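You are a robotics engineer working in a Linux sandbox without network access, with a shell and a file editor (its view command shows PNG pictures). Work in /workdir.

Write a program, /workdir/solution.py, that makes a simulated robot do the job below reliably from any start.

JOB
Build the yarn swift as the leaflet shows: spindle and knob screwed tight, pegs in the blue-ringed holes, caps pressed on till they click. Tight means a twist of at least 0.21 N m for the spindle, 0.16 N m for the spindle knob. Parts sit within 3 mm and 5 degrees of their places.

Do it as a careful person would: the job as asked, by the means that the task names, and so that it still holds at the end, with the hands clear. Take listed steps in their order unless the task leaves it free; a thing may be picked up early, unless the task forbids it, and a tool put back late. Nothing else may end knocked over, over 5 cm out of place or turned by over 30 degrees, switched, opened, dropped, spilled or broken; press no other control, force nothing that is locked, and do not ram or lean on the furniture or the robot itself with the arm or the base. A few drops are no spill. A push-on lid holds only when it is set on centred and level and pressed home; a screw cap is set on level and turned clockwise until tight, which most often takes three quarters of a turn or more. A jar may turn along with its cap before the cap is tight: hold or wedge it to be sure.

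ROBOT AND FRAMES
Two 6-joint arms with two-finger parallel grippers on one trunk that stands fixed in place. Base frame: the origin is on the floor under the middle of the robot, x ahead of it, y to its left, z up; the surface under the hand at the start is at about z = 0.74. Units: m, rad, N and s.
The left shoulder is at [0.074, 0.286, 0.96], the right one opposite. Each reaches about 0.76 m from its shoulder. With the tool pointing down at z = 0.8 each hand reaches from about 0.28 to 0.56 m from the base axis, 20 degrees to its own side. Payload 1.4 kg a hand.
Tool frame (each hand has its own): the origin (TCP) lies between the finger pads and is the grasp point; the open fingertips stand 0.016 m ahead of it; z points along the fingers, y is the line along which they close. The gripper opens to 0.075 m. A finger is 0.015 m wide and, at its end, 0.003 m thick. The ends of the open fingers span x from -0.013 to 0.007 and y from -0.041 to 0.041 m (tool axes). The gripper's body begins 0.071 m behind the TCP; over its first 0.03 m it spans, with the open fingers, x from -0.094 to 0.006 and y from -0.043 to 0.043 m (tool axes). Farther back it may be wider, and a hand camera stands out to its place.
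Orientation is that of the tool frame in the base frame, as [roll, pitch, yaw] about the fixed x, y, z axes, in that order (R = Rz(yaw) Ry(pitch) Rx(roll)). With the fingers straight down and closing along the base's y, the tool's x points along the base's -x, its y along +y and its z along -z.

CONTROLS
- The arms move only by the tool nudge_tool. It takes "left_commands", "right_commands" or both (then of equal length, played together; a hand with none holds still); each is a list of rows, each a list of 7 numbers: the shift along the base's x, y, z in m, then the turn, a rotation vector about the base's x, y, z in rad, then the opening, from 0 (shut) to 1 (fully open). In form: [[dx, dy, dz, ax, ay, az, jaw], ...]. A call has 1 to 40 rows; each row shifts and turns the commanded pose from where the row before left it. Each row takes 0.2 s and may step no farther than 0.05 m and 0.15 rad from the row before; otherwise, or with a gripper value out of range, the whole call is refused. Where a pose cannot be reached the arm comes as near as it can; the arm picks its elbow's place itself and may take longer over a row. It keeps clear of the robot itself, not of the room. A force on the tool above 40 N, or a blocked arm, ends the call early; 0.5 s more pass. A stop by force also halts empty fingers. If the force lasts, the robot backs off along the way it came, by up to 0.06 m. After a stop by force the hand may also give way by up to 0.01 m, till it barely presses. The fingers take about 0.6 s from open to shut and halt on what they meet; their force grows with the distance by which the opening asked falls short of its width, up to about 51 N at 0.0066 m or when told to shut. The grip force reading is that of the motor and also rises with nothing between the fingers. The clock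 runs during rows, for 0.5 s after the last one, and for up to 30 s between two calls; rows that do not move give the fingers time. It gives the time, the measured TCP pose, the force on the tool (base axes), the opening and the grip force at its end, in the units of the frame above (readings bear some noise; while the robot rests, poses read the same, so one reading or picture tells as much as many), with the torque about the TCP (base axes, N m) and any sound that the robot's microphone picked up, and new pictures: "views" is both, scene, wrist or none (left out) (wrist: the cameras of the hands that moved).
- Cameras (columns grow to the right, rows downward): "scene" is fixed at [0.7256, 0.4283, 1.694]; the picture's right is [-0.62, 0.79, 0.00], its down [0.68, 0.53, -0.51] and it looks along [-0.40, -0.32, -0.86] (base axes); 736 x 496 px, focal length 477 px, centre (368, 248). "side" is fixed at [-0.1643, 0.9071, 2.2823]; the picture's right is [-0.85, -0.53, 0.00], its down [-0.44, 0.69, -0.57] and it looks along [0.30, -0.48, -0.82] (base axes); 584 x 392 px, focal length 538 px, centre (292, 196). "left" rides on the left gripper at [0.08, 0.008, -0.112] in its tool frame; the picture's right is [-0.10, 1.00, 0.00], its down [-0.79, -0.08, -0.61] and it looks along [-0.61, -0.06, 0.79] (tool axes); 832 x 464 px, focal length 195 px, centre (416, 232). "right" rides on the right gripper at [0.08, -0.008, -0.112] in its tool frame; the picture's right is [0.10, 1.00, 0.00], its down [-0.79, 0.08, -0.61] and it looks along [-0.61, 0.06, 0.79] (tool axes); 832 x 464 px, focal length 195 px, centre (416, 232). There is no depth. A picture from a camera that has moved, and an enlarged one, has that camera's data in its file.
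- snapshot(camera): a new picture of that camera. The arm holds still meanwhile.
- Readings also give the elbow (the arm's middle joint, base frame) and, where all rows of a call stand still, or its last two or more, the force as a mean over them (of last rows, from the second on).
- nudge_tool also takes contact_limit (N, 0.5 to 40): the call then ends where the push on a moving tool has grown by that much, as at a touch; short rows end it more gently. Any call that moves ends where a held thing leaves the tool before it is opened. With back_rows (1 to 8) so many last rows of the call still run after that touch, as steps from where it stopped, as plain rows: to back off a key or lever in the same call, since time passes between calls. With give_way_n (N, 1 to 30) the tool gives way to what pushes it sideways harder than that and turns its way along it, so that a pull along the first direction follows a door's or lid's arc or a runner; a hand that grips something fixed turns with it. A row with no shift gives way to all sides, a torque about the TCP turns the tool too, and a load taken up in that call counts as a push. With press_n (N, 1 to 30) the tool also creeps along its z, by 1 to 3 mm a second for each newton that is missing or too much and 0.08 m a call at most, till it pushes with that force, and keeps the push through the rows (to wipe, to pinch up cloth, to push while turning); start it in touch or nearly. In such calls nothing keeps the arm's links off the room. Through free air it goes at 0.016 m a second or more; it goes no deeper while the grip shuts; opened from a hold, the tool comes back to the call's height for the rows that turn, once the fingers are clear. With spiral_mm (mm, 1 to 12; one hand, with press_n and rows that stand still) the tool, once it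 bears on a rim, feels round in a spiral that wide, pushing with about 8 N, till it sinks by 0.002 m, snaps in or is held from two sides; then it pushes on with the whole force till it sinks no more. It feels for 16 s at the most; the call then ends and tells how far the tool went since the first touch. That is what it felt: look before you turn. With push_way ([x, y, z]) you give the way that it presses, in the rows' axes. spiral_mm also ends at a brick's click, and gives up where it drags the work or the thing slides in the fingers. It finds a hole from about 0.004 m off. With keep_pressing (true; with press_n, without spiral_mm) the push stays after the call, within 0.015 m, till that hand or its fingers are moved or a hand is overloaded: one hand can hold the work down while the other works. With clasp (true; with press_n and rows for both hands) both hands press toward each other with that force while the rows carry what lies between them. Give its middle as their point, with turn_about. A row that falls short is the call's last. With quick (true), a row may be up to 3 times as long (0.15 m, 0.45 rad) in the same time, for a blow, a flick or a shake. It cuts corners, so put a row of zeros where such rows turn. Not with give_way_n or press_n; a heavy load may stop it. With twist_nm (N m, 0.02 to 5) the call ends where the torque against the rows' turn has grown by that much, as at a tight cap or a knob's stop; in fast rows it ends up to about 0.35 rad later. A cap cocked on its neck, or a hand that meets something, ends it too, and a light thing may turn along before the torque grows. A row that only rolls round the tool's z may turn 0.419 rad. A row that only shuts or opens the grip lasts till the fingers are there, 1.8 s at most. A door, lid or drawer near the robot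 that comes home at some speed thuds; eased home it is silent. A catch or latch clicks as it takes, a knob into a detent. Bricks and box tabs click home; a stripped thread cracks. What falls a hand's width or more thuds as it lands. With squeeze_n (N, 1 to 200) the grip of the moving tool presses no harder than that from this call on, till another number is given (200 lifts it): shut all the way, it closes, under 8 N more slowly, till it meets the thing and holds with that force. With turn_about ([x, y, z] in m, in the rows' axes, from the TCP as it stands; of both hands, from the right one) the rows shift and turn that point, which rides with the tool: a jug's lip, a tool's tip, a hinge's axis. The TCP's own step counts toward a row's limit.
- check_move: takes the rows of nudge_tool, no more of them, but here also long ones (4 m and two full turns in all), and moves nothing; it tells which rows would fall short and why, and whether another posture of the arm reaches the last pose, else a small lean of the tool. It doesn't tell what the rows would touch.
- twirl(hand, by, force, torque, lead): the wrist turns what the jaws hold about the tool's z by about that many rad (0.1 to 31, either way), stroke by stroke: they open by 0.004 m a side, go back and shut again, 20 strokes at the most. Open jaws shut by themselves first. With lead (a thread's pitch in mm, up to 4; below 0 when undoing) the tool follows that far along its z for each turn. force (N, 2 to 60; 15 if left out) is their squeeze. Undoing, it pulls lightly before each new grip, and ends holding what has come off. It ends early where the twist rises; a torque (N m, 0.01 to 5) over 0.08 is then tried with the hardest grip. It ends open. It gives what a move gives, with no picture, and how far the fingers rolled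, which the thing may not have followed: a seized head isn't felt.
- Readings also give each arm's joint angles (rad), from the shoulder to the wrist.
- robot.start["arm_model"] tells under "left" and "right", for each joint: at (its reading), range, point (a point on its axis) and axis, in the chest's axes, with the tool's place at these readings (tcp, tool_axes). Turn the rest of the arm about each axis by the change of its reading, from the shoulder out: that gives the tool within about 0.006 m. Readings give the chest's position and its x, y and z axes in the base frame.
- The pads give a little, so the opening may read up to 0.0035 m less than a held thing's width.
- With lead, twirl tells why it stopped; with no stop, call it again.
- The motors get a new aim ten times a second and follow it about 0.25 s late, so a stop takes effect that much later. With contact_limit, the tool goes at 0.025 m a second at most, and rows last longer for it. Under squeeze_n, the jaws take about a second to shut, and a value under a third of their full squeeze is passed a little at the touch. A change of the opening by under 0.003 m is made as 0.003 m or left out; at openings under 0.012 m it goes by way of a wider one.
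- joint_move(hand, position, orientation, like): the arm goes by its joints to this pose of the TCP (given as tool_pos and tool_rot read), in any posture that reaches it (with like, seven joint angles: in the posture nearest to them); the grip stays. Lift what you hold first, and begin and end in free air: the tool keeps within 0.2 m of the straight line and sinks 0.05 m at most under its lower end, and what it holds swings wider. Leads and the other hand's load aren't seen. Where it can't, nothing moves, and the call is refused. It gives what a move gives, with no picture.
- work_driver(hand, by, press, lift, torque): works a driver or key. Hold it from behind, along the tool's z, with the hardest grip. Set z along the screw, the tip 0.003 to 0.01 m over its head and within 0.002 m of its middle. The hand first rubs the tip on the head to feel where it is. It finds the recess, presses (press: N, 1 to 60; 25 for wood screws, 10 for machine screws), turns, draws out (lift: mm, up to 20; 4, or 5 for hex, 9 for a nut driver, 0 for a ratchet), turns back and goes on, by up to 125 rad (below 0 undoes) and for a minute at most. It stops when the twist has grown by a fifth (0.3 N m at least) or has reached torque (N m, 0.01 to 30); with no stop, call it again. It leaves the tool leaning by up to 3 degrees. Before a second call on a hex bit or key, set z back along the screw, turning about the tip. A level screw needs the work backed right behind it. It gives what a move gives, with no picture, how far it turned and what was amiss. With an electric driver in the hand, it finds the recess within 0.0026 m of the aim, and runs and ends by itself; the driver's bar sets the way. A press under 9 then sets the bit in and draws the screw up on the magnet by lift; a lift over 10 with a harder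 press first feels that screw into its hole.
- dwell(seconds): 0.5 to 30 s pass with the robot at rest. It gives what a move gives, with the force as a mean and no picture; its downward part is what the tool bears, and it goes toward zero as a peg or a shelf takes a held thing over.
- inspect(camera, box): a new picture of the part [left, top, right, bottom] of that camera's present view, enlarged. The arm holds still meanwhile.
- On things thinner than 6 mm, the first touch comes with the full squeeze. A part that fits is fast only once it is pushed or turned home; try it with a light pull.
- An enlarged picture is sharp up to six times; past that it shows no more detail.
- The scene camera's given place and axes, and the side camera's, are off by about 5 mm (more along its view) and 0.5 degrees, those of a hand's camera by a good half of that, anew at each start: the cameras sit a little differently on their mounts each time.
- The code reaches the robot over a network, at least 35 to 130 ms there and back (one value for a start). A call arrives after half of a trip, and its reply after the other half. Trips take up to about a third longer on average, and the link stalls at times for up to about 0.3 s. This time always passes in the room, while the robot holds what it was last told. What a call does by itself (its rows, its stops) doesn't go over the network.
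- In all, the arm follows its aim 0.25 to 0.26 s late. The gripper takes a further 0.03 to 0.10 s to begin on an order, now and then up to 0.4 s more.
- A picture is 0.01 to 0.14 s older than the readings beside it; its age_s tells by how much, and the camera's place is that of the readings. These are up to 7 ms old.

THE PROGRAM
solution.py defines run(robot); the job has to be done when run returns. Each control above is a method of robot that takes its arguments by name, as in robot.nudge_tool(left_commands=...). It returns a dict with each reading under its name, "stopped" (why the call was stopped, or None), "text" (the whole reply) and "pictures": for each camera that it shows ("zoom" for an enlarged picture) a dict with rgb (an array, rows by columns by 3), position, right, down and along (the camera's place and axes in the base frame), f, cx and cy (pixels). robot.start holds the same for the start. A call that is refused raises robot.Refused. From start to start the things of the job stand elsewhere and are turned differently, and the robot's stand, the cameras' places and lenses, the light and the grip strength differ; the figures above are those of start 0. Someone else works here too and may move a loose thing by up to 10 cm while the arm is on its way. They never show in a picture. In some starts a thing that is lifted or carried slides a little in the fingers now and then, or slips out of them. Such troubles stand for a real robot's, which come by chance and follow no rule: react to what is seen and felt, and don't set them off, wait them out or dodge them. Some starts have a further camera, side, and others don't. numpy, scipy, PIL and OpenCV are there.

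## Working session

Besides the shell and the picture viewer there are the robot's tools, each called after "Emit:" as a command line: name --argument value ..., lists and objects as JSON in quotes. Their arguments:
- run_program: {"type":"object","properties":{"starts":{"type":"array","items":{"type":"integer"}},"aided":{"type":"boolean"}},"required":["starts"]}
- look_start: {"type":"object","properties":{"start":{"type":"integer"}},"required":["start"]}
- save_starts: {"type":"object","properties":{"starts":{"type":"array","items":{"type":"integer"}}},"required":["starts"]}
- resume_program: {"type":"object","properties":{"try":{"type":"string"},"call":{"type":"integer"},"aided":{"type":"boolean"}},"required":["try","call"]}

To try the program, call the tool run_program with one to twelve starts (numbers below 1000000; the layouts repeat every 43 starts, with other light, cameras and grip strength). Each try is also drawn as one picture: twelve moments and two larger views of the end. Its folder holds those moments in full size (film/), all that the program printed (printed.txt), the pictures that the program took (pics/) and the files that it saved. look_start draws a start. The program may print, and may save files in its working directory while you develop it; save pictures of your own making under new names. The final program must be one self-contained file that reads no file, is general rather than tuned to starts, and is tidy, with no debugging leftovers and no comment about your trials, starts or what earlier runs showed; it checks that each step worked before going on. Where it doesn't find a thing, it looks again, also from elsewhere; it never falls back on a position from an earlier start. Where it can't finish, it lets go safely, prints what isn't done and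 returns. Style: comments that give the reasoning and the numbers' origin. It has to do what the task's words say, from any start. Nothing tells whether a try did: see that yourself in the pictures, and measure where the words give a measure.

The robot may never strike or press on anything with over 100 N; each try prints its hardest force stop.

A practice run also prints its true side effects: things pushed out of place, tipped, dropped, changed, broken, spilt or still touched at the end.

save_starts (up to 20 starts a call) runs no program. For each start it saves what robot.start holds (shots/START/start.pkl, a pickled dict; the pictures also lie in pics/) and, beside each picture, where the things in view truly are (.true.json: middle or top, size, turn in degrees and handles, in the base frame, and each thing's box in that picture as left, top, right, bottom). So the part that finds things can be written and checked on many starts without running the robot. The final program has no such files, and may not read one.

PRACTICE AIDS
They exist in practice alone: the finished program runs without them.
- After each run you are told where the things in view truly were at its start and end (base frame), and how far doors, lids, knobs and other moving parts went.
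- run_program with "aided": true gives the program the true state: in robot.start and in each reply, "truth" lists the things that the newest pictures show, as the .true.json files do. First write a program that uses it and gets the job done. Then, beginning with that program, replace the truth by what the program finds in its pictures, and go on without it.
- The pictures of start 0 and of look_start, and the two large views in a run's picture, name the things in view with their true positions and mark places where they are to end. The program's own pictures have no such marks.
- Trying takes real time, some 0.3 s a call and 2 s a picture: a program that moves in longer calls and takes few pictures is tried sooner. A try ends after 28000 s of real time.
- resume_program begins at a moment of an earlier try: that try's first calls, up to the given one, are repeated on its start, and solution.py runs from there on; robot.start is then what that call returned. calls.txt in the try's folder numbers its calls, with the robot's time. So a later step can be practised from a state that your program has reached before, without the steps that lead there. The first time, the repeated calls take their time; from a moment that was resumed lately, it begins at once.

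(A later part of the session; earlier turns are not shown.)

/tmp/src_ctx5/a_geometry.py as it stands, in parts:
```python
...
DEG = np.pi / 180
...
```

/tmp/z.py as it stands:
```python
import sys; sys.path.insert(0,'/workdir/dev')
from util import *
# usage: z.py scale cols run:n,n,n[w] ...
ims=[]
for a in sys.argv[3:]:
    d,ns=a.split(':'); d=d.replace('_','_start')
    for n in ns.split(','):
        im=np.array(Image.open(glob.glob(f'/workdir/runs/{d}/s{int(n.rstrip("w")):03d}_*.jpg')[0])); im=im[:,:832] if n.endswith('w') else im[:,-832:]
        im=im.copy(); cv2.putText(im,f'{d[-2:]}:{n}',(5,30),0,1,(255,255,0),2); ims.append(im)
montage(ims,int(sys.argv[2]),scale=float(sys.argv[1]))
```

View /tmp/m.png

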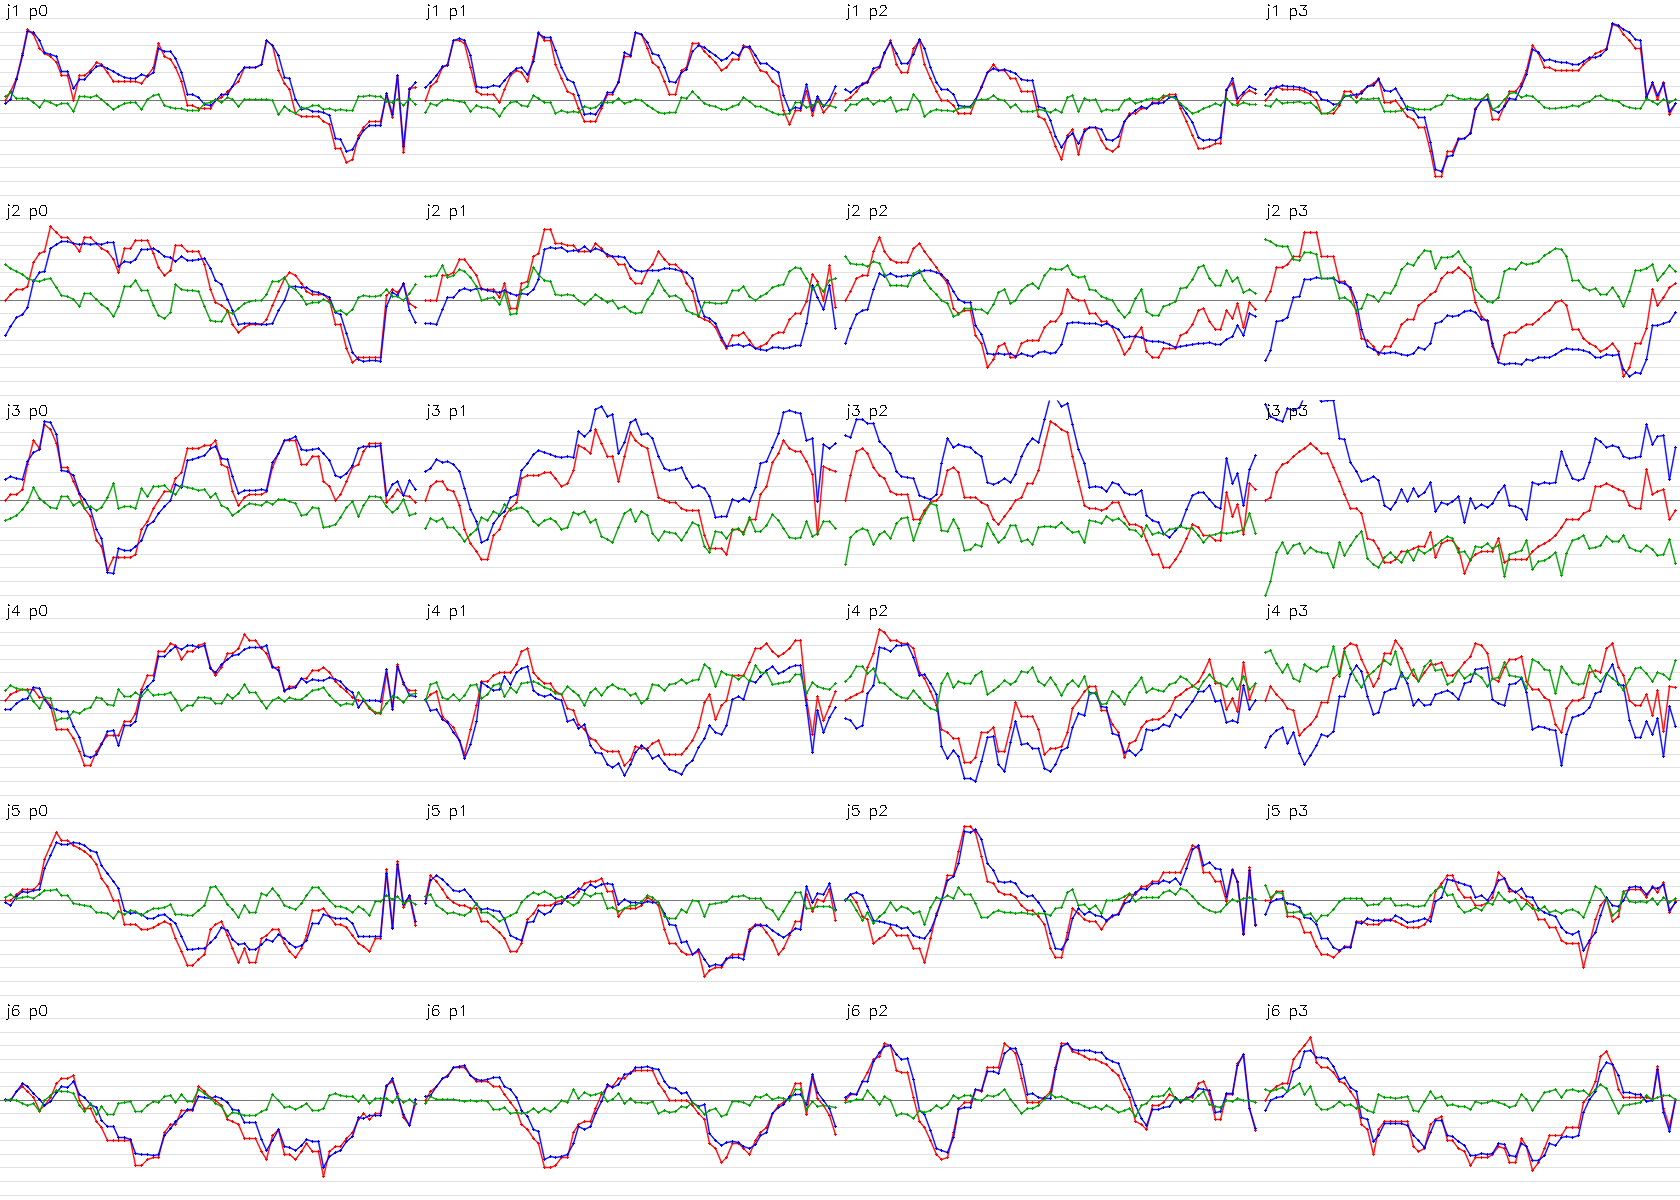

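```bash
cd /workdir && cat > /tmp/a.py <<'E'
exec(open('/workdir/dev/lib.py').read())
np.set_printoptions(precision=2,suppress=True,linewidth=200)
L=pickle.load(open('runs/028_start8/log.pkl','rb'))
S=[l for l in L if l[0].startswith('p3')][:36]
for l in S: print(l[0].ljust(8),l[1]/DEG,l[2]/DEG,l[5]/DEG,l[4])
E
OMP_NUM_THREADS=1 python /tmp/a.py; python - <<'E'
import pickle
d=pickle.load(open('/workdir/shots/8/start.pkl','rb')); print(d['arm_model']['right']); print(d['right_joint angles'],d['right_tool_pos'],d['right_tool_rot'])
E
```

```text
p3n1     [20.25 50.15 54.37 26.38  0.    0.3 ] [20.48 48.01 57.37 24.55 -0.1  -0.  ] [20.51 48.01  0.   57.41 24.52 89.9   0.  ] [ 0.5  0.3 -0.4]
p3n1     [20.55 51.05 55.27 26.08  0.3   0.5 ] [20.52 49.05 57.22 24.74  0.02  0.1 ] [20.51 48.99  0.   57.41 24.58 90.01  0.11] [1.8 0.4 0.9]
p3n1     [20.45 51.05 55.57 25.88  0.3   0.6 ] [20.57 49.09 57.16 24.88  0.06  0.13] [20.51 48.99  0.   57.52 24.58 90.13  0.11] [1.8 0.2 2.4]
p3n1     [20.45 51.15 55.67 25.58 -0.6   0.6 ] [20.55 49.19 57.66 24.27 -0.15  0.3 ] [20.51 49.22  0.   57.81 24.18 89.78  0.29] [-2.5 -0.7  0.3]
p3n1     [20.45 51.45 55.87 25.48 -0.6   1.5 ] [20.55 49.96 57.57 24.68 -0.15  1.04] [20.51 50.02  0.   57.58 24.58 89.78  0.97] [-4.3 -2.  -0.1]
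p3n1     [20.45 51.45 56.07 24.58 -0.7   1.8 ] [20.52 50.   57.67 23.89 -0.29  1.2 ] [20.51 50.02  0.   57.81 23.78 89.73  1.2 ] [-1.2 -1.   1.2]
p3n1     [20.35 52.35 56.17 24.78 -1.2   2.  ] [20.47 50.6  58.14 23.48 -0.63  1.8 ] [20.51 50.59  0.   58.21 23.38 89.32  1.78] [-4.9 -1.4 -1.1]
p3n1     [20.25 52.35 56.37 24.98 -1.2   2.3 ] [20.36 50.62 58.13 23.81 -0.69  1.82] [20.4  50.59  0.   58.21 23.72 89.32  1.78] [-0.7 -0.2  0.3]
p3n1     [20.05 52.35 56.17 25.28 -1.7   1.4 ] [20.34 50.69 58.07 24.22 -0.92  1.58] [20.28 50.71  0.   58.1  24.18 89.09  1.6 ] [ 0.9 -0.1  0.9]
p3n1     [19.55 51.45 55.97 25.78 -2.    1.2 ] [20.06 50.65 57.89 24.59 -1.42  1.55] [20.   50.71  0.   57.93 24.52 88.52  1.49] [4.  0.4 0.4]
p3dwell  [19.55 51.45 55.97 25.78 -2.    1.2 ] [20.05 50.64 57.95 24.54 -1.42  1.55] [20.   50.71  0.   57.93 24.52 88.52  1.49] [ 1.   0.3 -0.9]
p3n1     [19.55 51.45 55.47 26.68 -2.1   1.  ] [19.9  50.63 57.97 24.7  -1.75  1.25] [19.88 50.71  0.   57.93 24.69 88.18  1.2 ] [-4.7 -0.8 -1.5]
p3n1     [19.85 50.55 54.97 26.88 -1.9   0.7 ] [19.94 50.5  56.55 26.   -1.85  0.76] [19.88 50.48  0.   56.61 25.9  88.18  0.8 ] [-4.1 -2.3 -2.7]
p3n1     [20.35 50.55 54.47 27.78 -1.7   0.6 ] [20.19 50.48 56.51 26.   -1.74  0.81] [20.23 50.48  0.   56.61 25.9  88.29  0.8 ] [ 2.3  0.  -0.2]
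p3n1     [20.35 50.25 53.97 27.98 -1.7   0.3 ] [20.22 50.3  55.65 26.82 -1.75  0.48] [20.23 50.31  0.   55.69 26.7  88.18  0.52] [4.5 2.1 0. ]
p3n1     [20.15 49.35 53.97 27.88 -0.8   0.  ] [20.26 49.75 55.31 27.15 -0.84  0.31] [20.23 49.68  0.   55.52 26.99 88.98  0.29] [9.8 3.5 0.4]
p3n1     [20.35 48.45 53.77 27.38 -0.8  -0.9 ] [20.29 48.75 54.94 26.93 -0.85 -0.65] [20.28 48.7   0.   55.12 26.81 89.09 -0.57] [9.3 3.4 0.6]
p3n1     [20.55 48.35 52.87 26.88 -0.9  -1.1 ] [20.55 48.15 55.01 26.02 -0.68 -0.72] [20.51 48.19  0.   55.12 25.9  89.21 -0.8 ] [-1.5 -2.  -1.1]
p3n1     [20.65 48.15 52.77 26.38 -0.9  -2.  ] [20.6  48.02 55.14 25.33 -0.75 -1.53] [20.63 48.13  0.   55.12 25.32 89.21 -1.6 ] [-4.7 -2.4 -3.5]
p3n1     [20.85 47.85 52.47 26.68 -0.9  -1.1 ] [20.81 47.92 54.97 25.43 -0.74 -1.29] [20.8  48.01  0.   55.   25.32 89.21 -1.32] [ 0.3 -0.2 -1.9]
p3n1     [19.95 48.15 51.97 27.58 -0.7  -0.8 ] [20.39 47.88 54.08 26.14 -0.74 -0.87] [20.4  47.9   0.   54.09 26.13 89.32 -0.92] [-3.1 -1.7 -2.2]
p3dwell  [19.95 48.15 51.97 27.58 -0.7  -0.8 ] [20.38 47.9  53.92 26.27 -0.75 -0.88] [20.4  47.9   0.   54.09 26.13 89.32 -0.92] [-0.6 -0.3 -1.2]
p3n1     [20.05 48.45 52.07 28.08 -0.8  -0.8 ] [20.48 47.9  54.18 26.3  -0.59 -0.86] [20.51 47.9   0.   54.37 26.18 89.32 -0.92] [-0.9  0.2 -1.4]
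p3n1     [19.75 48.95 52.37 27.78 -0.9  -0.8 ] [20.13 47.84 54.67 26.9  -0.7  -0.88] [20.11 47.9   0.   54.77 26.81 89.21 -0.92] [-3.2 -0.7 -1.6]
p3n1     [19.45 49.15 52.37 27.28 -1.   -0.8 ] [19.69 47.79 54.22 26.48 -0.84 -0.93] [19.71 47.9   0.   54.2  26.41 89.09 -0.97] [4.4 1.9 1.5]
p3n1     [19.35 49.15 52.47 26.78 -1.   -1.7 ] [19.68 47.9  54.71 25.66 -0.78 -1.32] [19.71 47.9   0.   54.77 25.61 89.32 -1.32] [5.3 1.8 1.7]
p3n1     [19.05 49.65 52.57 26.58 -1.   -1.9 ] [19.41 48.1  54.4  25.88 -0.76 -1.49] [19.42 48.13  0.   54.49 25.78 89.21 -1.49] [-8.  -2.3 -1. ]
p3n1     [19.05 49.85 52.57 26.88 -0.9  -1.8 ] [19.4  48.04 54.55 25.66 -0.68 -1.74] [19.42 48.13  0.   54.37 25.73 89.32 -1.72] [-6.6 -3.3 -1.6]
p3n1     [18.15 50.05 53.07 27.18 -0.6  -0.9 ] [18.5  48.26 54.9  25.73 -0.78 -1.21] [18.51 48.3   0.   55.   25.61 89.32 -1.2 ] [4.5 2.2 1.1]
p3n1     [17.25 50.15 52.17 27.18  0.3  -0.7 ] [17.51 48.98 53.83 26.08 -0.04 -0.76] [17.48 48.99  0.   53.97 25.9  90.01 -0.8 ] [-6.4 -2.6 -1.5]
p3n1     [17.25 50.65 52.67 27.28  0.6  -0.6 ] [17.42 49.07 54.18 26.15  0.1  -0.75] [17.42 49.1   0.   54.32 26.01 90.13 -0.8 ] [-2.6 -0.1 -0.8]
p3n1     [18.15 50.85 52.77 26.78  0.9  -1.5 ] [17.98 49.27 54.11 26.22  0.75 -1.31] [17.99 49.22  0.   54.32 25.9  90.7  -1.32] [-4.5 -1.7 -0.5]
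p3dwell  [18.15 50.85 52.77 26.78  0.9  -1.5 ] [18.   49.24 54.21 26.1   0.72 -1.33] [17.99 49.22  0.   54.32 26.01 90.7  -1.32] [-3.6 -1.3  0.1]
p3n4     [18.65 51.05 52.47 26.98  0.4  -1.8 ] [18.58 49.26 54.39 25.88  0.63 -1.54] [18.62 49.27  0.   54.37 25.78 90.58 -1.6 ] [-1.1 -0.9  1.1]
p3n4     [18.65 50.85 51.57 27.28  0.1  -1.9 ] [18.65 49.42 53.46 26.49  0.57 -1.68] [18.62 49.39  0.   53.51 26.41 90.53 -1.72] [-9.5 -3.5 -2.3]
p3n4     [18.85 50.65 52.07 27.48  0.1  -2.4 ] [18.81 49.46 54.32 26.55  0.49 -2.05] [18.79 49.5   0.   54.37 26.53 90.53 -2.12] [-9.4 -3.1 -1.4]
{'at': [-0.47211, 0.09564, 0.0, 1.61722, 1.42873, 1.58127, -0.47054], 'range': [[-2.58309, 3.01942], [-1.53589, 2.05949], [0.0, 0.0], [0.03491, 3.05433], [-1.53589, 1.53589], [0.03491, 3.10669], [-2.05949, 2.05949]], 'point': [[0.06, -0.3, -0.0409], [0.0778, -0.3091, 0.0], [0.0778, -0.3091, 0.0], [0.1003, -0.3205, 0.2628], [0.3239, -0.4347, 0.2875], [0.359, -0.4527, 0.2135], [0.3237, -0.4351, 0.1782]], 'axis': [[0.0, 0.0, 1.0], [0.4548, 0.8906, 0.0], [0.0, 0.0, 0.0], [0.4548, 0.8906, 0.0], [0.4548, 0.8906, 0.0], [-0.8906, 0.4548, 0.0], [-0.0048, -0.0093, -0.9999]], 'slides': [False, False, False, False, False, False, False], 'tcp': [0.279, -0.4362, 0.0474], 'tool_axes': [[-1.0, 0.0017, 0.0048], [0.0016, 1.0, -0.0093], [-0.0048, -0.0093, -0.9999]]}
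[-0.473, 0.096, 0.0, 1.618, 1.429, 1.581, -0.471] [0.2789, -0.4363, 1.0074] [-3.133, -0.005, 3.14]
```

```bash
cd /workdir && cat > /tmp/a.py <<'E'
exec(open('/workdir/dev/lib.py').read())
from scipy.optimize import least_squares
np.set_printoptions(precision=2,suppress=True,linewidth=200)
for st in (8,1):
  L=pickle.load(open(f'runs/028_start{st}/log.pkl','rb'))
  for p in range(4):
    idx=[i for i,l in enumerate(L) if l[0].startswith(f'p{p}n')]
    Q=lambda l:(l[5][[0,1,3,4,5,6]]-[0,0,0,0,np.pi/2,0])/DEG
    A=np.array([L[i][1] for i in idx])/DEG; q1=np.array([Q(L[i]) for i in idx]); q0=np.array([Q(L[i-1]) for i in idx]); dA=A-np.array([L[i-1][1] for i in idx])/DEG
    out=[]
    for j in range(6):
        best=min(((np.std(r:=q1[:,j]-np.clip(q0[:,j],A[:,j]-o-F,A[:,j]-o+F))**2+np.mean(r)**2,o,F) for o in np.mean(A[:,j]-q1[:,j])+np.arange(-.6,.6,.02) for F in np.arange(0.02,1.5,.02)))
        _,o,F=best; r=q1[:,j]-np.clip(q0[:,j],A[:,j]-o-F,A[:,j]-o+F)
        X=np.c_[dA,q1-q0]; X[:,6+j]=0
        c=np.linalg.lstsq(X[:,:6],r,rcond=None)[0]
        print(st,p,'j',j+1,f'o {o:.2f} F {F:.2f} rms {r.std():.2f} n1 {r[:30].std():.2f} n4 {r[30:].std():.2f}  coupling',c,f'left {np.std(r-X[:,:6]@c):.2f}')
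E
OMP_NUM_THREADS=1 python /tmp/a.py
```

```text
8 0 j 1 o -0.12 F 0.20 rms 0.12 n1 0.11 n4 0.12  coupling [-0.05 -0.04 -0.    0.01 -0.02 -0.01] left 0.12
8 0 j 2 o 0.19 F 0.68 rms 0.13 n1 0.14 n4 0.13  coupling [-0.11 -0.01  0.02  0.02  0.06 -0.01] left 0.12
8 0 j 3 o -0.28 F 0.34 rms 0.25 n1 0.23 n4 0.22  coupling [ 0.07  0.02  0.04 -0.13  0.03  0.06] left 0.24
8 0 j 4 o 0.11 F 0.22 rms 0.21 n1 0.22 n4 0.19  coupling [-0.09  0.01 -0.12  0.   -0.09  0.  ] left 0.20
8 0 j 5 o -0.09 F 0.38 rms 0.11 n1 0.09 n4 0.12  coupling [-0.01  0.01  0.01  0.08  0.   -0.  ] left 0.11
8 0 j 6 o -0.12 F 0.26 rms 0.13 n1 0.14 n4 0.11  coupling [ 0.02 -0.01  0.02  0.07 -0.04 -0.01] left 0.12
8 1 j 1 o -0.19 F 0.20 rms 0.11 n1 0.10 n4 0.11  coupling [-0.    0.01  0.06  0.   -0.05  0.06] left 0.10
8 1 j 2 o 0.35 F 0.72 rms 0.12 n1 0.10 n4 0.13  coupling [ 0.04  0.01  0.03  0.03  0.01 -0.06] left 0.12
8 1 j 3 o -1.10 F 0.36 rms 0.23 n1 0.19 n4 0.26  coupling [-0.07  0.13 -0.05  0.01  0.08  0.07] left 0.22
8 1 j 4 o 0.67 F 0.30 rms 0.25 n1 0.24 n4 0.24  coupling [ 0.04 -0.01 -0.03  0.14  0.01  0.04] left 0.24
8 1 j 5 o -0.20 F 0.36 rms 0.12 n1 0.11 n4 0.14  coupling [-0.06 -0.05  0.06 -0.08 -0.01 -0.02] left 0.11
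8 1 j 6 o -0.13 F 0.26 rms 0.12 n1 0.11 n4 0.13  coupling [ 0.    0.02  0.02 -0.03 -0.01 -0.05] left 0.12
8 2 j 1 o -0.17 F 0.20 rms 0.09 n1 0.09 n4 0.09  coupling [-0.01 -0.    0.03 -0.03 -0.06 -0.  ] left 0.08
8 2 j 2 o 0.42 F 0.90 rms 0.08 n1 0.08 n4 0.08  coupling [-0.01  0.05 -0.01 -0.04 -0.    0.01] left 0.07
8 2 j 3 o -1.11 F 0.26 rms 0.30 n1 0.37 n4 0.20  coupling [ 0.07  0.27  0.06 -0.03 -0.07  0.07] left 0.27
8 2 j 4 o 0.60 F 0.26 rms 0.31 n1 0.35 n4 0.24  coupling [-0.17 -0.26 -0.14  0.1   0.09 -0.01] left 0.27
8 2 j 5 o -0.20 F 0.36 rms 0.13 n1 0.12 n4 0.13  coupling [-0.03 -0.03  0.03 -0.02 -0.03 -0.01] left 0.13
8 2 j 6 o -0.12 F 0.24 rms 0.12 n1 0.12 n4 0.12  coupling [ 0.02  0.05 -0.   -0.   -0.   -0.05] left 0.12
8 3 j 1 o -0.11 F 0.20 rms 0.08 n1 0.08 n4 0.08  coupling [-0.01 -0.01 -0.01  0.05 -0.04  0.01] left 0.08
8 3 j 2 o 0.88 F 0.92 rms 0.16 n1 0.19 n4 0.10  coupling [-0.09  0.01 -0.07  0.02  0.05 -0.04] left 0.15
8 3 j 3 o -1.98 F 0.20 rms 0.34 n1 0.31 n4 0.37  coupling [-0.04  0.28  0.16  0.03 -0.15 -0.12] left 0.30
8 3 j 4 o 1.07 F 0.20 rms 0.31 n1 0.29 n4 0.30  coupling [ 0.07 -0.25  0.01 -0.15  0.05  0.11] left 0.27
8 3 j 5 o -0.11 F 0.36 rms 0.14 n1 0.12 n4 0.16  coupling [-0.05 -0.01 -0.06  0.04 -0.02 -0.03] left 0.14
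8 3 j 6 o 0.04 F 0.30 rms 0.12 n1 0.12 n4 0.12  coupling [-0.07 -0.01  0.03  0.02  0.02 -0.04] left 0.11
1 0 j 1 o -0.02 F 0.20 rms 0.10 n1 0.10 n4 0.10  coupling [ 0.05 -0.01 -0.02  0.03  0.04  0.03] left 0.10
1 0 j 2 o -0.11 F 0.58 rms 0.11 n1 0.12 n4 0.10  coupling [ 0.01  0.   -0.03 -0.02 -0.03 -0.03] left 0.11
1 0 j 3 o -0.09 F 0.38 rms 0.18 n1 0.19 n4 0.15  coupling [ 0.07  0.07 -0.01  0.02  0.04 -0.01] left 0.17
1 0 j 4 o -0.03 F 0.20 rms 0.16 n1 0.19 n4 0.14  coupling [ 0.13 -0.02 -0.01 -0.06 -0.02  0.03] left 0.15
1 0 j 5 o -0.03 F 0.26 rms 0.11 n1 0.10 n4 0.12  coupling [-0.04 -0.01  0.05  0.07 -0.01 -0.02] left 0.10
1 0 j 6 o -0.07 F 0.34 rms 0.13 n1 0.12 n4 0.13  coupling [ 0.    0.   -0.02 -0.06  0.04  0.05] left 0.12
1 1 j 1 o -0.05 F 0.18 rms 0.10 n1 0.10 n4 0.09  coupling [-0.05 -0.03 -0.01 -0.05  0.01  0.04] left 0.09
1 1 j 2 o -0.20 F 0.72 rms 0.13 n1 0.12 n4 0.13  coupling [-0.05 -0.01 -0.03 -0.08 -0.03  0.  ] left 0.12
1 1 j 3 o 0.02 F 0.28 rms 0.22 n1 0.24 n4 0.18  coupling [-0.09  0.07 -0.08  0.08 -0.05 -0.05] left 0.21
1 1 j 4 o -0.11 F 0.26 rms 0.20 n1 0.22 n4 0.15  coupling [ 0.01  0.02  0.05 -0.1  -0.02  0.06] left 0.18
1 1 j 5 o -0.07 F 0.30 rms 0.12 n1 0.11 n4 0.13  coupling [-0.05 -0.01  0.04  0.01 -0.06 -0.02] left 0.11
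1 1 j 6 o -0.09 F 0.36 rms 0.12 n1 0.12 n4 0.12  coupling [-0.02 -0.    0.01  0.01 -0.02  0.  ] left 0.12
1 2 j 1 o -0.12 F 0.16 rms 0.09 n1 0.09 n4 0.08  coupling [-0.02 -0.   -0.03  0.04 -0.03 -0.05] left 0.08
1 2 j 2 o -0.13 F 0.72 rms 0.12 n1 0.12 n4 0.11  coupling [-0.04 -0.   -0.01 -0.04 -0.01  0.  ] left 0.11
1 2 j 3 o 0.12 F 0.12 rms 0.23 n1 0.26 n4 0.18  coupling [ 0.06  0.2   0.07  0.08  0.05 -0.02] left 0.21
1 2 j 4 o -0.09 F 0.26 rms 0.25 n1 0.27 n4 0.21  coupling [ 0.07 -0.15 -0.17 -0.07 -0.09  0.06] left 0.23
1 2 j 5 o -0.24 F 0.30 rms 0.15 n1 0.15 n4 0.14  coupling [ 0.02 -0.04 -0.01 -0.01 -0.01  0.03] left 0.15
1 2 j 6 o -0.15 F 0.30 rms 0.12 n1 0.13 n4 0.10  coupling [-0.    0.02  0.03  0.01  0.06 -0.01] left 0.11
1 3 j 1 o -0.11 F 0.16 rms 0.08 n1 0.08 n4 0.06  coupling [ 0.02 -0.01  0.03 -0.01 -0.04  0.  ] left 0.07
1 3 j 2 o -0.09 F 0.84 rms 0.12 n1 0.12 n4 0.12  coupling [-0.03 -0.01 -0.08  0.03  0.01  0.03] left 0.11
1 3 j 3 o 0.06 F 0.24 rms 0.36 n1 0.28 n4 0.35  coupling [-0.24  0.1   0.18  0.25  0.06  0.  ] left 0.32
1 3 j 4 o -0.26 F 0.30 rms 0.34 n1 0.30 n4 0.33  coupling [ 0.06 -0.21 -0.11 -0.02 -0.09  0.07] left 0.32
1 3 j 5 o -0.30 F 0.26 rms 0.12 n1 0.12 n4 0.11  coupling [ 0.07  0.01  0.08  0.   -0.02 -0.02] left 0.11
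1 3 j 6 o -0.24 F 0.32 rms 0.12 n1 0.10 n4 0.13  coupling [-0.01  0.04  0.01  0.02  0.05 -0.04] left 0.12
```

```bash
cd /workdir && cat > /tmp/a.py <<'E'
exec(open('/workdir/dev/lib.py').read())
np.set_printoptions(precision=2,suppress=True,linewidth=200)
Q=lambda l:(l[5][[0,1,3,4,5,6]]-[0,0,0,0,np.pi/2,0])/DEG
for st in (8,1):
  L=pickle.load(open(f'runs/028_start{st}/log.pkl','rb'))
  for p in range(4):
    idx=[i for i,l in enumerate(L) if l[0].startswith(f'p{p}n')]
    A=np.array([L[i][1] for i in idx])/DEG; q1=np.array([Q(L[i]) for i in idx]); q0=np.array([Q(L[i-1]) for i in idx]); dA=A-np.array([L[i-1][1] for i in idx])/DEG
    R=[]
    for j in range(6):
        best=min(((np.std(r:=q1[:,j]-np.clip(q0[:,j],A[:,j]-o-F,A[:,j]-o+F))**2+np.mean(r)**2,o,F) for o in np.mean(A[:,j]-q1[:,j])+np.arange(-.6,.6,.02) for F in np.arange(0.02,1.5,.02)))
        _,o,F=best; R.append(q1[:,j]-np.clip(q0[:,j],A[:,j]-o-F,A[:,j]-o+F))
    R=np.array(R).T
    C=np.corrcoef(R.T); print(st,p,'corr 23 %.2f 24 %.2f 34 %.2f 15 %.2f 16 %.2f 56 %.2f'%(C[1,2],C[1,3],C[2,3],C[0,4],C[0,5],C[4,5]),'auto',np.array([np.corrcoef(R[1:,j],R[:-1,j])[0,1] for j in range(6)]))
    for j in (2,3):
        X=np.c_[dA[:,1:4],(A-q0)[:,1],np.ones(len(A))]; c=np.linalg.lstsq(X,R[:,j],rcond=None)[0]; print('   j',j+1,c,np.std(R[:,j]-X@c).round(2))
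    D=[l for l in L if l[0].startswith(f'p{p}dither')]
    print('   dither\n',np.array([l[1]/DEG-Q(l) for l in D])-np.mean(A-q1,0))
E
OMP_NUM_THREADS=1 python /tmp/a.py
```

```text
8 0 corr 23 -0.39 24 0.40 34 -0.70 15 0.35 16 0.25 56 0.34 auto [0.04 0.24 0.47 0.14 0.   0.03]
   j 3 [ 0.05  0.06 -0.12 -0.03  0.02] 0.24
   j 4 [-0.03 -0.14  0.    0.04 -0.  ] 0.2
   dither
 [[ 0.07  0.36 -0.24 -0.07  0.28  0.09]
 [ 0.06  0.14 -0.36  0.07  0.15  0.01]
 [ 0.06  0.05 -0.25  0.02  0.19  0.17]
 [-0.02 -0.07  0.05 -0.05  0.08  0.06]
 [ 0.21  0.08 -0.39  0.16  0.1   0.1 ]
 [-0.04  0.46 -0.33  0.16 -0.02 -0.01]]
8 1 corr 23 -0.22 24 0.41 34 -0.55 15 0.49 16 0.18 56 0.47 auto [ 0.45  0.22  0.39  0.23 -0.25 -0.16]
   j 3 [ 0.07 -0.01  0.04  0.05 -0.03] 0.23
   j 4 [-0.02 -0.02  0.12  0.01  0.01] 0.24
   dither
 [[-0.05  0.65  0.09 -0.19 -0.14 -0.31]
 [ 0.08  0.1  -0.37  0.05 -0.12  0.06]
 [ 0.08  0.24 -0.3  -0.09 -0.11 -0.13]
 [-0.02  0.05  0.1  -0.05 -0.05 -0.1 ]
 [ 0.08  0.55  0.09 -0.12 -0.14 -0.17]
 [-0.02  0.62 -0.21  0.12 -0.17 -0.06]]
8 2 corr 23 -0.20 24 0.10 34 -0.80 15 0.43 16 0.24 56 0.24 auto [ 0.03 -0.02  0.27  0.3  -0.04 -0.03]
   j 3 [ 0.39  0.06  0.03 -0.09  0.06] 0.27
   j 4 [-0.3  -0.09  0.06  0.03 -0.  ] 0.28
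   dither
 [[ 0.22  0.58 -0.08 -0.16  0.03  0.14]
 [ 0.03  0.28 -0.04  0.21  0.33  0.12]
 [-0.02  0.46 -0.13 -0.03  0.13  0.11]
 [ 0.03 -0.09  0.09  0.3   0.17  0.05]
 [-0.05  0.03  0.66 -0.25  0.29  0.05]
 [-0.05 -0.19 -0.15  0.08  0.19 -0.07]]
8 3 corr 23 -0.27 24 0.21 34 -0.68 15 0.37 16 0.07 56 0.06 auto [ 0.13  0.18 -0.01 -0.09 -0.11  0.02]
   j 3 [ 0.26  0.09 -0.01  0.03 -0.01] 0.31
   j 4 [-0.26  0.06 -0.12  0.01 -0.03] 0.28
   dither
 [[ 0.17  0.15  0.35 -0.14  0.07  0.18]
 [ 0.06  0.41  0.08 -0.33  0.13 -0.03]
 [-0.05 -0.18 -0.24  0.13 -0.01  0.09]
 [ 0.12  0.14 -0.28  0.    0.21  0.17]
 [ 0.04  0.27  0.41 -0.22  0.08  0.06]
 [ 0.15  0.02 -0.24  0.25  0.2  -0.01]]
1 0 corr 23 -0.37 24 0.22 34 -0.41 15 0.21 16 0.24 56 -0.13 auto [ 0.04  0.08  0.36  0.17 -0.19 -0.1 ]
   j 3 [-0.15  0.01  0.03  0.15 -0.01] 0.16
   j 4 [-0.05  0.02 -0.08  0.02  0.01] 0.16
   dither
 [[ 0.24 -0.2  -0.24  0.05  0.17  0.36]
 [ 0.28  0.03 -0.17 -0.05  0.07  0.03]
 [ 0.09  0.17 -0.24  0.03 -0.06  0.11]
 [ 0.11 -0.18 -0.01 -0.07  0.06  0.08]
 [ 0.15  0.09 -0.    0.06  0.11  0.02]
 [ 0.12 -0.13  0.   -0.06  0.11  0.22]]
1 1 corr 23 -0.35 24 0.40 34 -0.48 15 0.33 16 0.23 56 0.39 auto [ 0.23  0.1   0.11  0.03 -0.18 -0.08]
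   j 3 [ 0.02 -0.07  0.09  0.01 -0.01] 0.22
   j 4 [ 0.02  0.05 -0.1   0.01  0.01] 0.19
   dither
 [[-0.2   0.23 -0.    0.09 -0.1   0.12]
 [-0.17  0.2   0.12 -0.18 -0.07 -0.23]
 [-0.04 -0.14 -0.16  0.23  0.02 -0.06]
 [-0.2  -0.01  0.44 -0.3  -0.18 -0.22]
 [-0.16 -0.33  0.17 -0.27 -0.25 -0.08]
 [-0.23  0.    0.28  0.03 -0.17 -0.16]]
1 2 corr 23 -0.53 24 0.27 34 -0.53 15 0.25 16 0.07 56 0.03 auto [-0.14 -0.16  0.23  0.19  0.09 -0.15]
   j 3 [ 0.24  0.04  0.07 -0.04  0.  ] 0.21
   j 4 [-0.16 -0.14 -0.04  0.03  0.05] 0.23
   dither
 [[ 0.03 -0.11  0.21 -0.34  0.22 -0.03]
 [ 0.07 -0.43 -0.14 -0.32  0.14  0.1 ]
 [-0.    0.05 -0.21  0.09 -0.17 -0.03]
 [-0.03 -0.13 -0.33  0.11  0.02 -0.09]
 [-0.12 -0.18 -0.12  0.04 -0.06 -0.14]
 [ 0.01 -0.44 -0.37  0.12 -0.07 -0.12]]
1 3 corr 23 -0.37 24 0.38 34 -0.69 15 0.44 16 -0.05 56 0.08 auto [ 0.15 -0.05  0.34  0.14  0.07 -0.08]
   j 3 [-0.1   0.24  0.22  0.15 -0.03] 0.32
   j 4 [ 0.01 -0.13 -0.03 -0.15  0.02] 0.31
   dither
 [[-0.3  -0.06  0.32 -0.28 -0.12  0.14]
 [-0.01 -0.38  0.86 -0.65  0.05  0.12]
 [-0.18 -0.3   0.64 -0.37  0.02 -0.03]
 [-0.11 -0.04  0.54 -0.36  0.07 -0.02]
 [-0.05 -0.79  1.08 -1.09  0.09 -0.01]
 [ 0.04 -0.3   0.73 -0.65  0.08 -0.01]]
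```

```bash
cd /workdir && awk '/== step7_0/{p=1} /== step7_2/{p=0} p' runs/027_start6/printed.txt | head -64 | cut -c1-200; grep -o "LEFT.*" runs/027_start6/printed.txt | awk '{printf "%s ",$2}'; echo; grep -o "LEFT.*" runs/027_start7/printed.txt | awk '{printf "%s ",$2}'
```

```text
== step7_0 call 547 t 907 cpu 126
plan peg 4.7 stops 0 [('r', 14, 45, 0.8), ('r', 14, 45, 0.8)]
examine peg 0.91 (4.5 2.4 -2.4 | -0.2 0.8 -0.0) tilt 1
[69] examine peg 0.90 (-1.9 -0.8 0.9 | -1.1 4.0 0.0) tilt 5
[70] at grip (-0.1 0.6 -1.7 | 0.1 0.2 0.1) width 14.3
[71] peg 0.83/126 in hand (-0.9 1.4 0.3 | -2.3 -0.2 -0.8) plan peg 0.8 stops 0 [('r', 0, 43, 0.8)]
== hover560 call 560 t 921 cpu 128
[72] peg 0.97/63 in hand (-1.0 -0.8 -0.1 | -0.0 -0.2 -0.9) miss (-2.1 1.3 13.0 | -0.2 -0.5 -0.0)
[73] peg 0.90/49 in hand (-0.9 -1.8 1.0 | -0.6 -0.2 -0.8) miss (-1.5 2.4 -1.2 | 0.6 -0.4 -0.0)
[74] peg 0.91/43 in hand (-0.9 -0.6 1.1 | -0.3 -0.2 -0.8) miss (-2.0 1.6 -2.1 | 0.4 0.1 -0.0)
[75] peg 0.92/50 in hand (-1.0 -0.2 0.1 | -0.0 -0.2 -0.9) miss (2.4 0.8 1.6 | 0.1 -0.7 -0.0)
[76] peg 0.91/47 in hand (-0.9 -0.0 -0.1 | 0.1 -0.2 -0.9) miss (0.8 1.6 0.4 | 0.2 -0.1 -0.0)
15:(-2.0 -4.2 11.5) 12:(-0.3 -2.2 11.0) 9:(-1.3 -2.3 6.1) 1:(-2.3 -2.4 0.7) 0:(-1.6 -1.6 0.9) [77] peg 0.89/38 in hand (-0.6 -0.4 0.1 | 0.2 -0.1 -0.7) LEFT 9.1
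AMISS (-1.5 -1.7 -8.2 | -0.5 0.6 -0.0)
[78] peg 0.87/38 in hand (-0.7 -0.0 -0.2 | 0.3 -0.1 -0.7) miss (-1.5 -2.7 -6.1 | -0.6 1.4 0.0)
[79] peg 0.91/43 in hand (-0.7 -0.2 0.4 | -0.1 -0.2 -0.8) miss (-0.0 0.1 -2.4 | 0.2 0.4 0.0)
15:(1.0 -0.2 17.1) 12:(0.9 0.7 17.0) [80] peg 0.91/46 in hand (-0.8 -0.1 0.4 | -0.5 -0.2 -0.9) LEFT 17.4
[81] peg 0.93/56 in hand (-0.7 0.3 -0.8 | 0.4 -0.1 -0.7) miss (1.2 0.7 5.9 | -0.0 -0.5 -0.0)
[82] peg 0.92/48 in hand (-0.7 -0.2 0.1 | 0.1 -0.1 -0.8) miss (0.3 0.8 1.0 | -0.2 -0.5 -0.0)
15:(-0.4 -2.0 16.2) 12:(-1.2 -2.3 13.5) 9:(-1.3 -2.0 11.3) 1:(-2.2 -3.2 0.5) 0:(-2.2 -2.6 0.1) [83] peg 0.86/37 in hand (-0.5 -0.2 -0.0 | 0.2 -0.1 -0.6) LEFT 8.8
[84] peg 0.91/44 in hand (-0.6 -0.2 0.7 | -0.4 -0.2 -0.7) miss (-1.1 0.2 -1.1 | 0.6 0.5 -0.0)
15:(-1.4 -1.2 15.8) 12:(-1.8 -1.2 14.1) 9:(-1.8 -1.8 10.5) 1:(-2.7 -2.5 0.5) 0:(-2.5 -2.4 0.7) [85] peg 0.89/36 in hand (-0.4 0.1 -0.7 | 0.5 -0.1 -0.6) LEFT 8.7
[86] peg 0.89/45 in hand (-0.5 -0.2 0.6 | -0.4 -0.2 -0.6) miss (-0.7 -0.4 0.4 | -0.1 0.4 0.0)
15:(-1.1 -0.9 13.7) 12:(-1.5 -1.9 10.1) 9:(0.5 0.0 10.0) 1:(-1.0 -1.1 1.1) 0:(-1.0 -1.0 0.9) [87] peg 0.89/36 in hand (-0.4 0.4 -1.5 | 1.0 -0.0 -0.5) LEFT 9.2
[88] peg 0.87/38 in hand (-0.5 0.1 -0.5 | 0.5 -0.1 -0.6) miss (-4.9 -4.8 -2.2 | -1.6 1.5 0.0)
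[89] peg 0.90/52 in hand (-0.6 0.1 -0.7 | 0.5 -0.1 -0.7) miss (-0.8 0.7 2.1 | -0.1 -0.1 0.0)
15:(0.0 0.0 16.4) 12:(1.1 -1.0 16.1) 9:(-0.3 -0.3 12.5) 1:(-1.7 -2.3 2.9) 0:(-1.7 -2.1 2.2) [90] peg 0.90/40 in hand (-0.4 -0.1 0.2 | 0.1 -0.1 -0.6) LEFT 9.9
[91] peg 0.90/52 in hand (-0.5 -0.4 0.7 | -0.3 -0.1 -0.7) miss (2.0 2.4 2.7 | 0.1 -0.1 -0.0)
[92] peg 0.90/52 in hand (-0.5 0.0 -0.2 | 0.1 -0.1 -0.7) miss (1.2 1.9 2.7 | 0.2 -0.3 -0.0)
[93] peg 0.92/48 in hand (-0.5 0.1 0.1 | -0.1 -0.1 -0.7) miss (0.5 1.3 1.0 | 0.1 -0.3 -0.0)
15:(-0.1 -0.6 16.6) 12:(-0.9 -0.9 14.5) 9:(-1.4 -1.5 11.9) 1:(-2.5 -2.6 0.5) 0:(-2.1 -2.7 0.5) [94] peg 0.89/38 in hand (-0.3 -0.1 -0.1 | 0.2 -0.1 -0.5) LEFT 9.4
[95] peg 0.92/52 in hand (-0.4 -0.0 0.1 | -0.1 -0.1 -0.7) miss (2.4 -1.0 2.1 | -0.2 -0.4 -0.0)
[96] peg 0.88/52 in hand (-0.4 -0.1 0.1 | 0.0 -0.1 -0.7) miss (1.9 0.3 1.5 | 0.2 -0.2 -0.0)
15:(-1.1 -0.6 14.7) 12:(-2.4 -2.0 11.9) 9:(-0.0 0.2 13.2) 1:(-2.8 -2.5 2.2) 0:(-2.6 -2.6 1.8) [97] peg 0.87/38 in hand (-0.2 0.1 -0.4 | 0.4 -0.1 -0.4) LEFT 9.5
[98] peg 0.91/56 in hand (-0.4 0.1 -0.4 | 0.2 -0.1 -0.6) miss (-2.1 0.6 5.6 | -0.1 0.5 0.0)
[99] peg 0.90/50 in hand (-0.4 -0.1 0.1 | 0.1 -0.1 -0.6) miss (-0.4 0.2 1.3 | -0.5 -0.2 0.0)
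15:(-2.5 -1.6 12.9) 12:(-1.1 -2.5 11.9) 9:(-1.6 -2.9 8.9) 1:(-2.1 -2.8 1.6) 0:(-2.0 -2.7 1.1) [100] peg 0.90/40 in hand (-0.2 -0.1 0.0 | 0.1 -0.1 -0.5) LEFT 9.7
[101] peg 0.93/54 in hand (-0.3 0.1 0.1 | -0.2 -0.1 -0.6) miss (4.9 -0.2 3.9 | -0.5 -0.2 0.0)
[102] peg 0.92/48 in hand (-0.3 -0.3 1.3 | -1.1 -0.2 -0.6) miss (2.2 0.9 0.3 | 0.9 -0.9 -0.0)
[103] peg 0.92/48 in hand (-0.2 -0.2 0.5 | -0.4 -0.1 -0.5) miss (-0.5 -0.5 3.4 | 0.8 -0.4 -0.0)
[104] peg 0.92/48 in hand (-0.2 0.0 -0.2 | 0.2 -0.1 -0.5) miss (1.5 0.4 2.3 | 0.2 -0.1 -0.0)
15:(-1.1 -0.5 14.2) 12:(-3.4 -1.4 9.9) 9:(-1.9 -0.4 9.3) 1:(-1.6 -2.1 -0.4) 0:(-1.7 -1.7 -0.2) [105] peg 0.89/37 in hand (-0.1 0.4 -1.3 | 0.9 -0.0 -0.4) LEFT 9.4
[106] peg 0.88/42 in hand (-0.2 -0.0 0.2 | 0.0 -0.1 -0.5) miss (-4.9 -4.7 0.0 | -0.9 0.8 0.0)
[107] peg 0.91/56 in hand (-0.2 -0.3 0.5 | -0.2 -0.1 -0.5) miss (1.3 1.3 5.0 | 0.5 -0.2 -0.0)
[108] peg 0.92/52 in hand (-0.2 0.2 -0.5 | 0.3 -0.1 -0.5) miss (1.0 -0.9 1.7 | -0.1 -0.2 -0.0)
15:(-1.1 -0.9 14.5) 12:(-1.8 -1.5 11.5) 9:(-2.4 -2.3 7.2) 1:(-3.0 -2.2 0.2) 0:(-2.6 -2.2 0.2) [109] peg 0.90/40 in hand (-0.1 0.4 -1.2 | 0.8 -0.0 -0.4) LEFT 9.9
[110] peg 0.88/40 in hand (-0.1 -0.3 0.7 | -0.3 -0.1 -0.5) miss (-0.8 1.5 -4.4 | -0.7 0.7 0.0)
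[111] peg 0.92/48 in hand (-0.1 -0.4 1.5 | -1.1 -0.2 -0.5) miss (0.2 1.6 0.5 | 0.9 -0.6 -0.0)
15:(-2.6 -3.5 9.6) 12:(-2.0 -1.9 10.0) 9:(-1.5 -2.0 7.9) 1:(-1.8 -2.0 0.1) 0:(-2.0 -1.7 -0.1) [112] peg 0.87/38 in hand (0.1 0.2 -1.0 | 0.7 -0.0 -0.3) LEFT 9.4
== step7_1 call 749 t 1051 cpu 150
[113] peg 0.83/118 in hand (-0.0 0.8 0.5 | -1.8 -0.1 -0.2) plan peg 1.2 stops 0 [('r', 0, 38, 1.2)]
== hover753 call 753 t 1055 cpu 151
[114] peg 0.93/67 in hand (-0.1 -0.4 -0.6 | 0.6 -0.0 -0.4) miss (-0.4 3.4 8.4 | -2.3 1.9 0.0)
[115] peg 0.92/60 in hand (-0.1 -0.2 0.5 | -0.1 -0.1 -0.4) miss (-0.2 0.3 0.8 | -0.1 0.0 0.0)
15:(-0.8 -0.3 13.9) 12:(-0.0 0.2 9.6) 9:(-1.2 -1.2 9.2) 1:(-1.0 -1.3 1.0) 0:(-0.9 -1.3 1.4) [116] peg 0.88/51 in hand (-0.1 0.0 -0.7 | 0.9 -0.0 -0.4) LEFT 9.6
[117] peg 0.90/61 in hand (-0.1 -0.2 0.9 | -0.5 -0.1 -0.4) miss (-0.6 -0.3 1.5 | -0.4 0.4 0.0)
15:(-1.8 -1.9 10.6) 12:(-1.3 -1.3 9.8) 9:(-1.3 -1.5 7.5) 1:(-1.4 -1.2 -0.4) 0:(-1.4 -1.2 -0.5) [118] peg 0.88/51 in hand (0.0 0.0 -0.6 | 0.6 -0.0 -0.3) LEFT 9.4
[119] peg 0.90/60 in hand (-0.0 0.1 -0.1 | 0.2 -0.1 -0.4) miss (-2.1 -0.4 2.1 | -0.5 1.1 -0.0)
[120] peg 0.91/58 in hand (-0.0 -0.1 0.2 | -0.0 -0.1 -0.4) miss (0.7 -1.0 -1.8 | -0.6 0.1 0.0)
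15:(0.2 0.1 16.4) 12:(-1.3 -1.5 12.9) 9:(-1.3 -1.3 12.7) 1:(-1.6 -1.5 1.4) 0:(-1.6 -1.5 1.2) [121] peg 0.90/50 in hand (0.1 0.4 -1.2 | 0.8 -0.0 -0.3) LEFT 9.9
[122] peg 0.91/68 in hand (0.0 0.1 -0.0 | 0.2 -0.1 -0.4) miss (-2.0 0.7 7.2 | 0.1 0.5 -0.0)
[123] peg 0.90/58 in hand (-0.0 0.1 -0.6 | 0.6 -0.0 -0.4) miss (-1.1 -0.9 -2.8 | -0.4 0.6 -0.0)
15:(-1.9 -0.2 13.9) 12:(-1.4 -0.0 13.4) 9:(-1.9 -1.1 8.4) 1:(-1.5 -1.1 2.4) 0:(-1.2 -0.7 3.1) [124] peg 0.90/52 in hand (-0.0 -0.0 -0.1 | 0.4 -0.0 -0.4) LEFT 10.2
[125] peg 0.93/56 in hand (0.0 -0.3 0.8 | -0.4 -0.1 -0.4) miss (-0.1 -0.8 -3.7 | -0.1 0.2 -0.0)
1.8 5.0 -1.2 0.5 0.5 -0.0 -0.1 9.1 17.4 8.8 8.7 9.2 9.9 9.4 9.5 9.7 9.4 9.9 9.4 9.6 9.4 9.9 10.2 9.7 10.2 9.8 10.0 9.4 9.6 9.5 9.4 10.0 9.6 9.1 9.4 8.9 8.9 8.4 8.4 8.7 8.8 9.0 8.8 11.1 10.1 10.6 10.2 10.8 10.7 9.1 10.6 10.7 10.5 10.9 10.9 10.6 10.8 11.2 10.6 10.4 11.3 11.2 10.9 10.7 10.9 10.3 10.8 10.8 11.1 11.1 11.1 10.9 11.0 11.1 11.1 10.7 11.7 11.8 11.4 0.6 
1.6 6.1 -0.2 0.8 -0.5 0.1 1.5 12.4 12.1 12.2 11.7 12.3 11.1 12.2 11.9 11.5 12.3 11.8 11.4 11.7 15.1 12.1 12.2 11.7 11.8 12.0 11.9 12.4 10.7 -1.4 -0.5 -1.0 0.1 -3.2 0.9 
```

```bash
cd /workdir && python /tmp/z.py 1 2 027_6:69,70,71,72,76,77
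```

```text
(no output)
```

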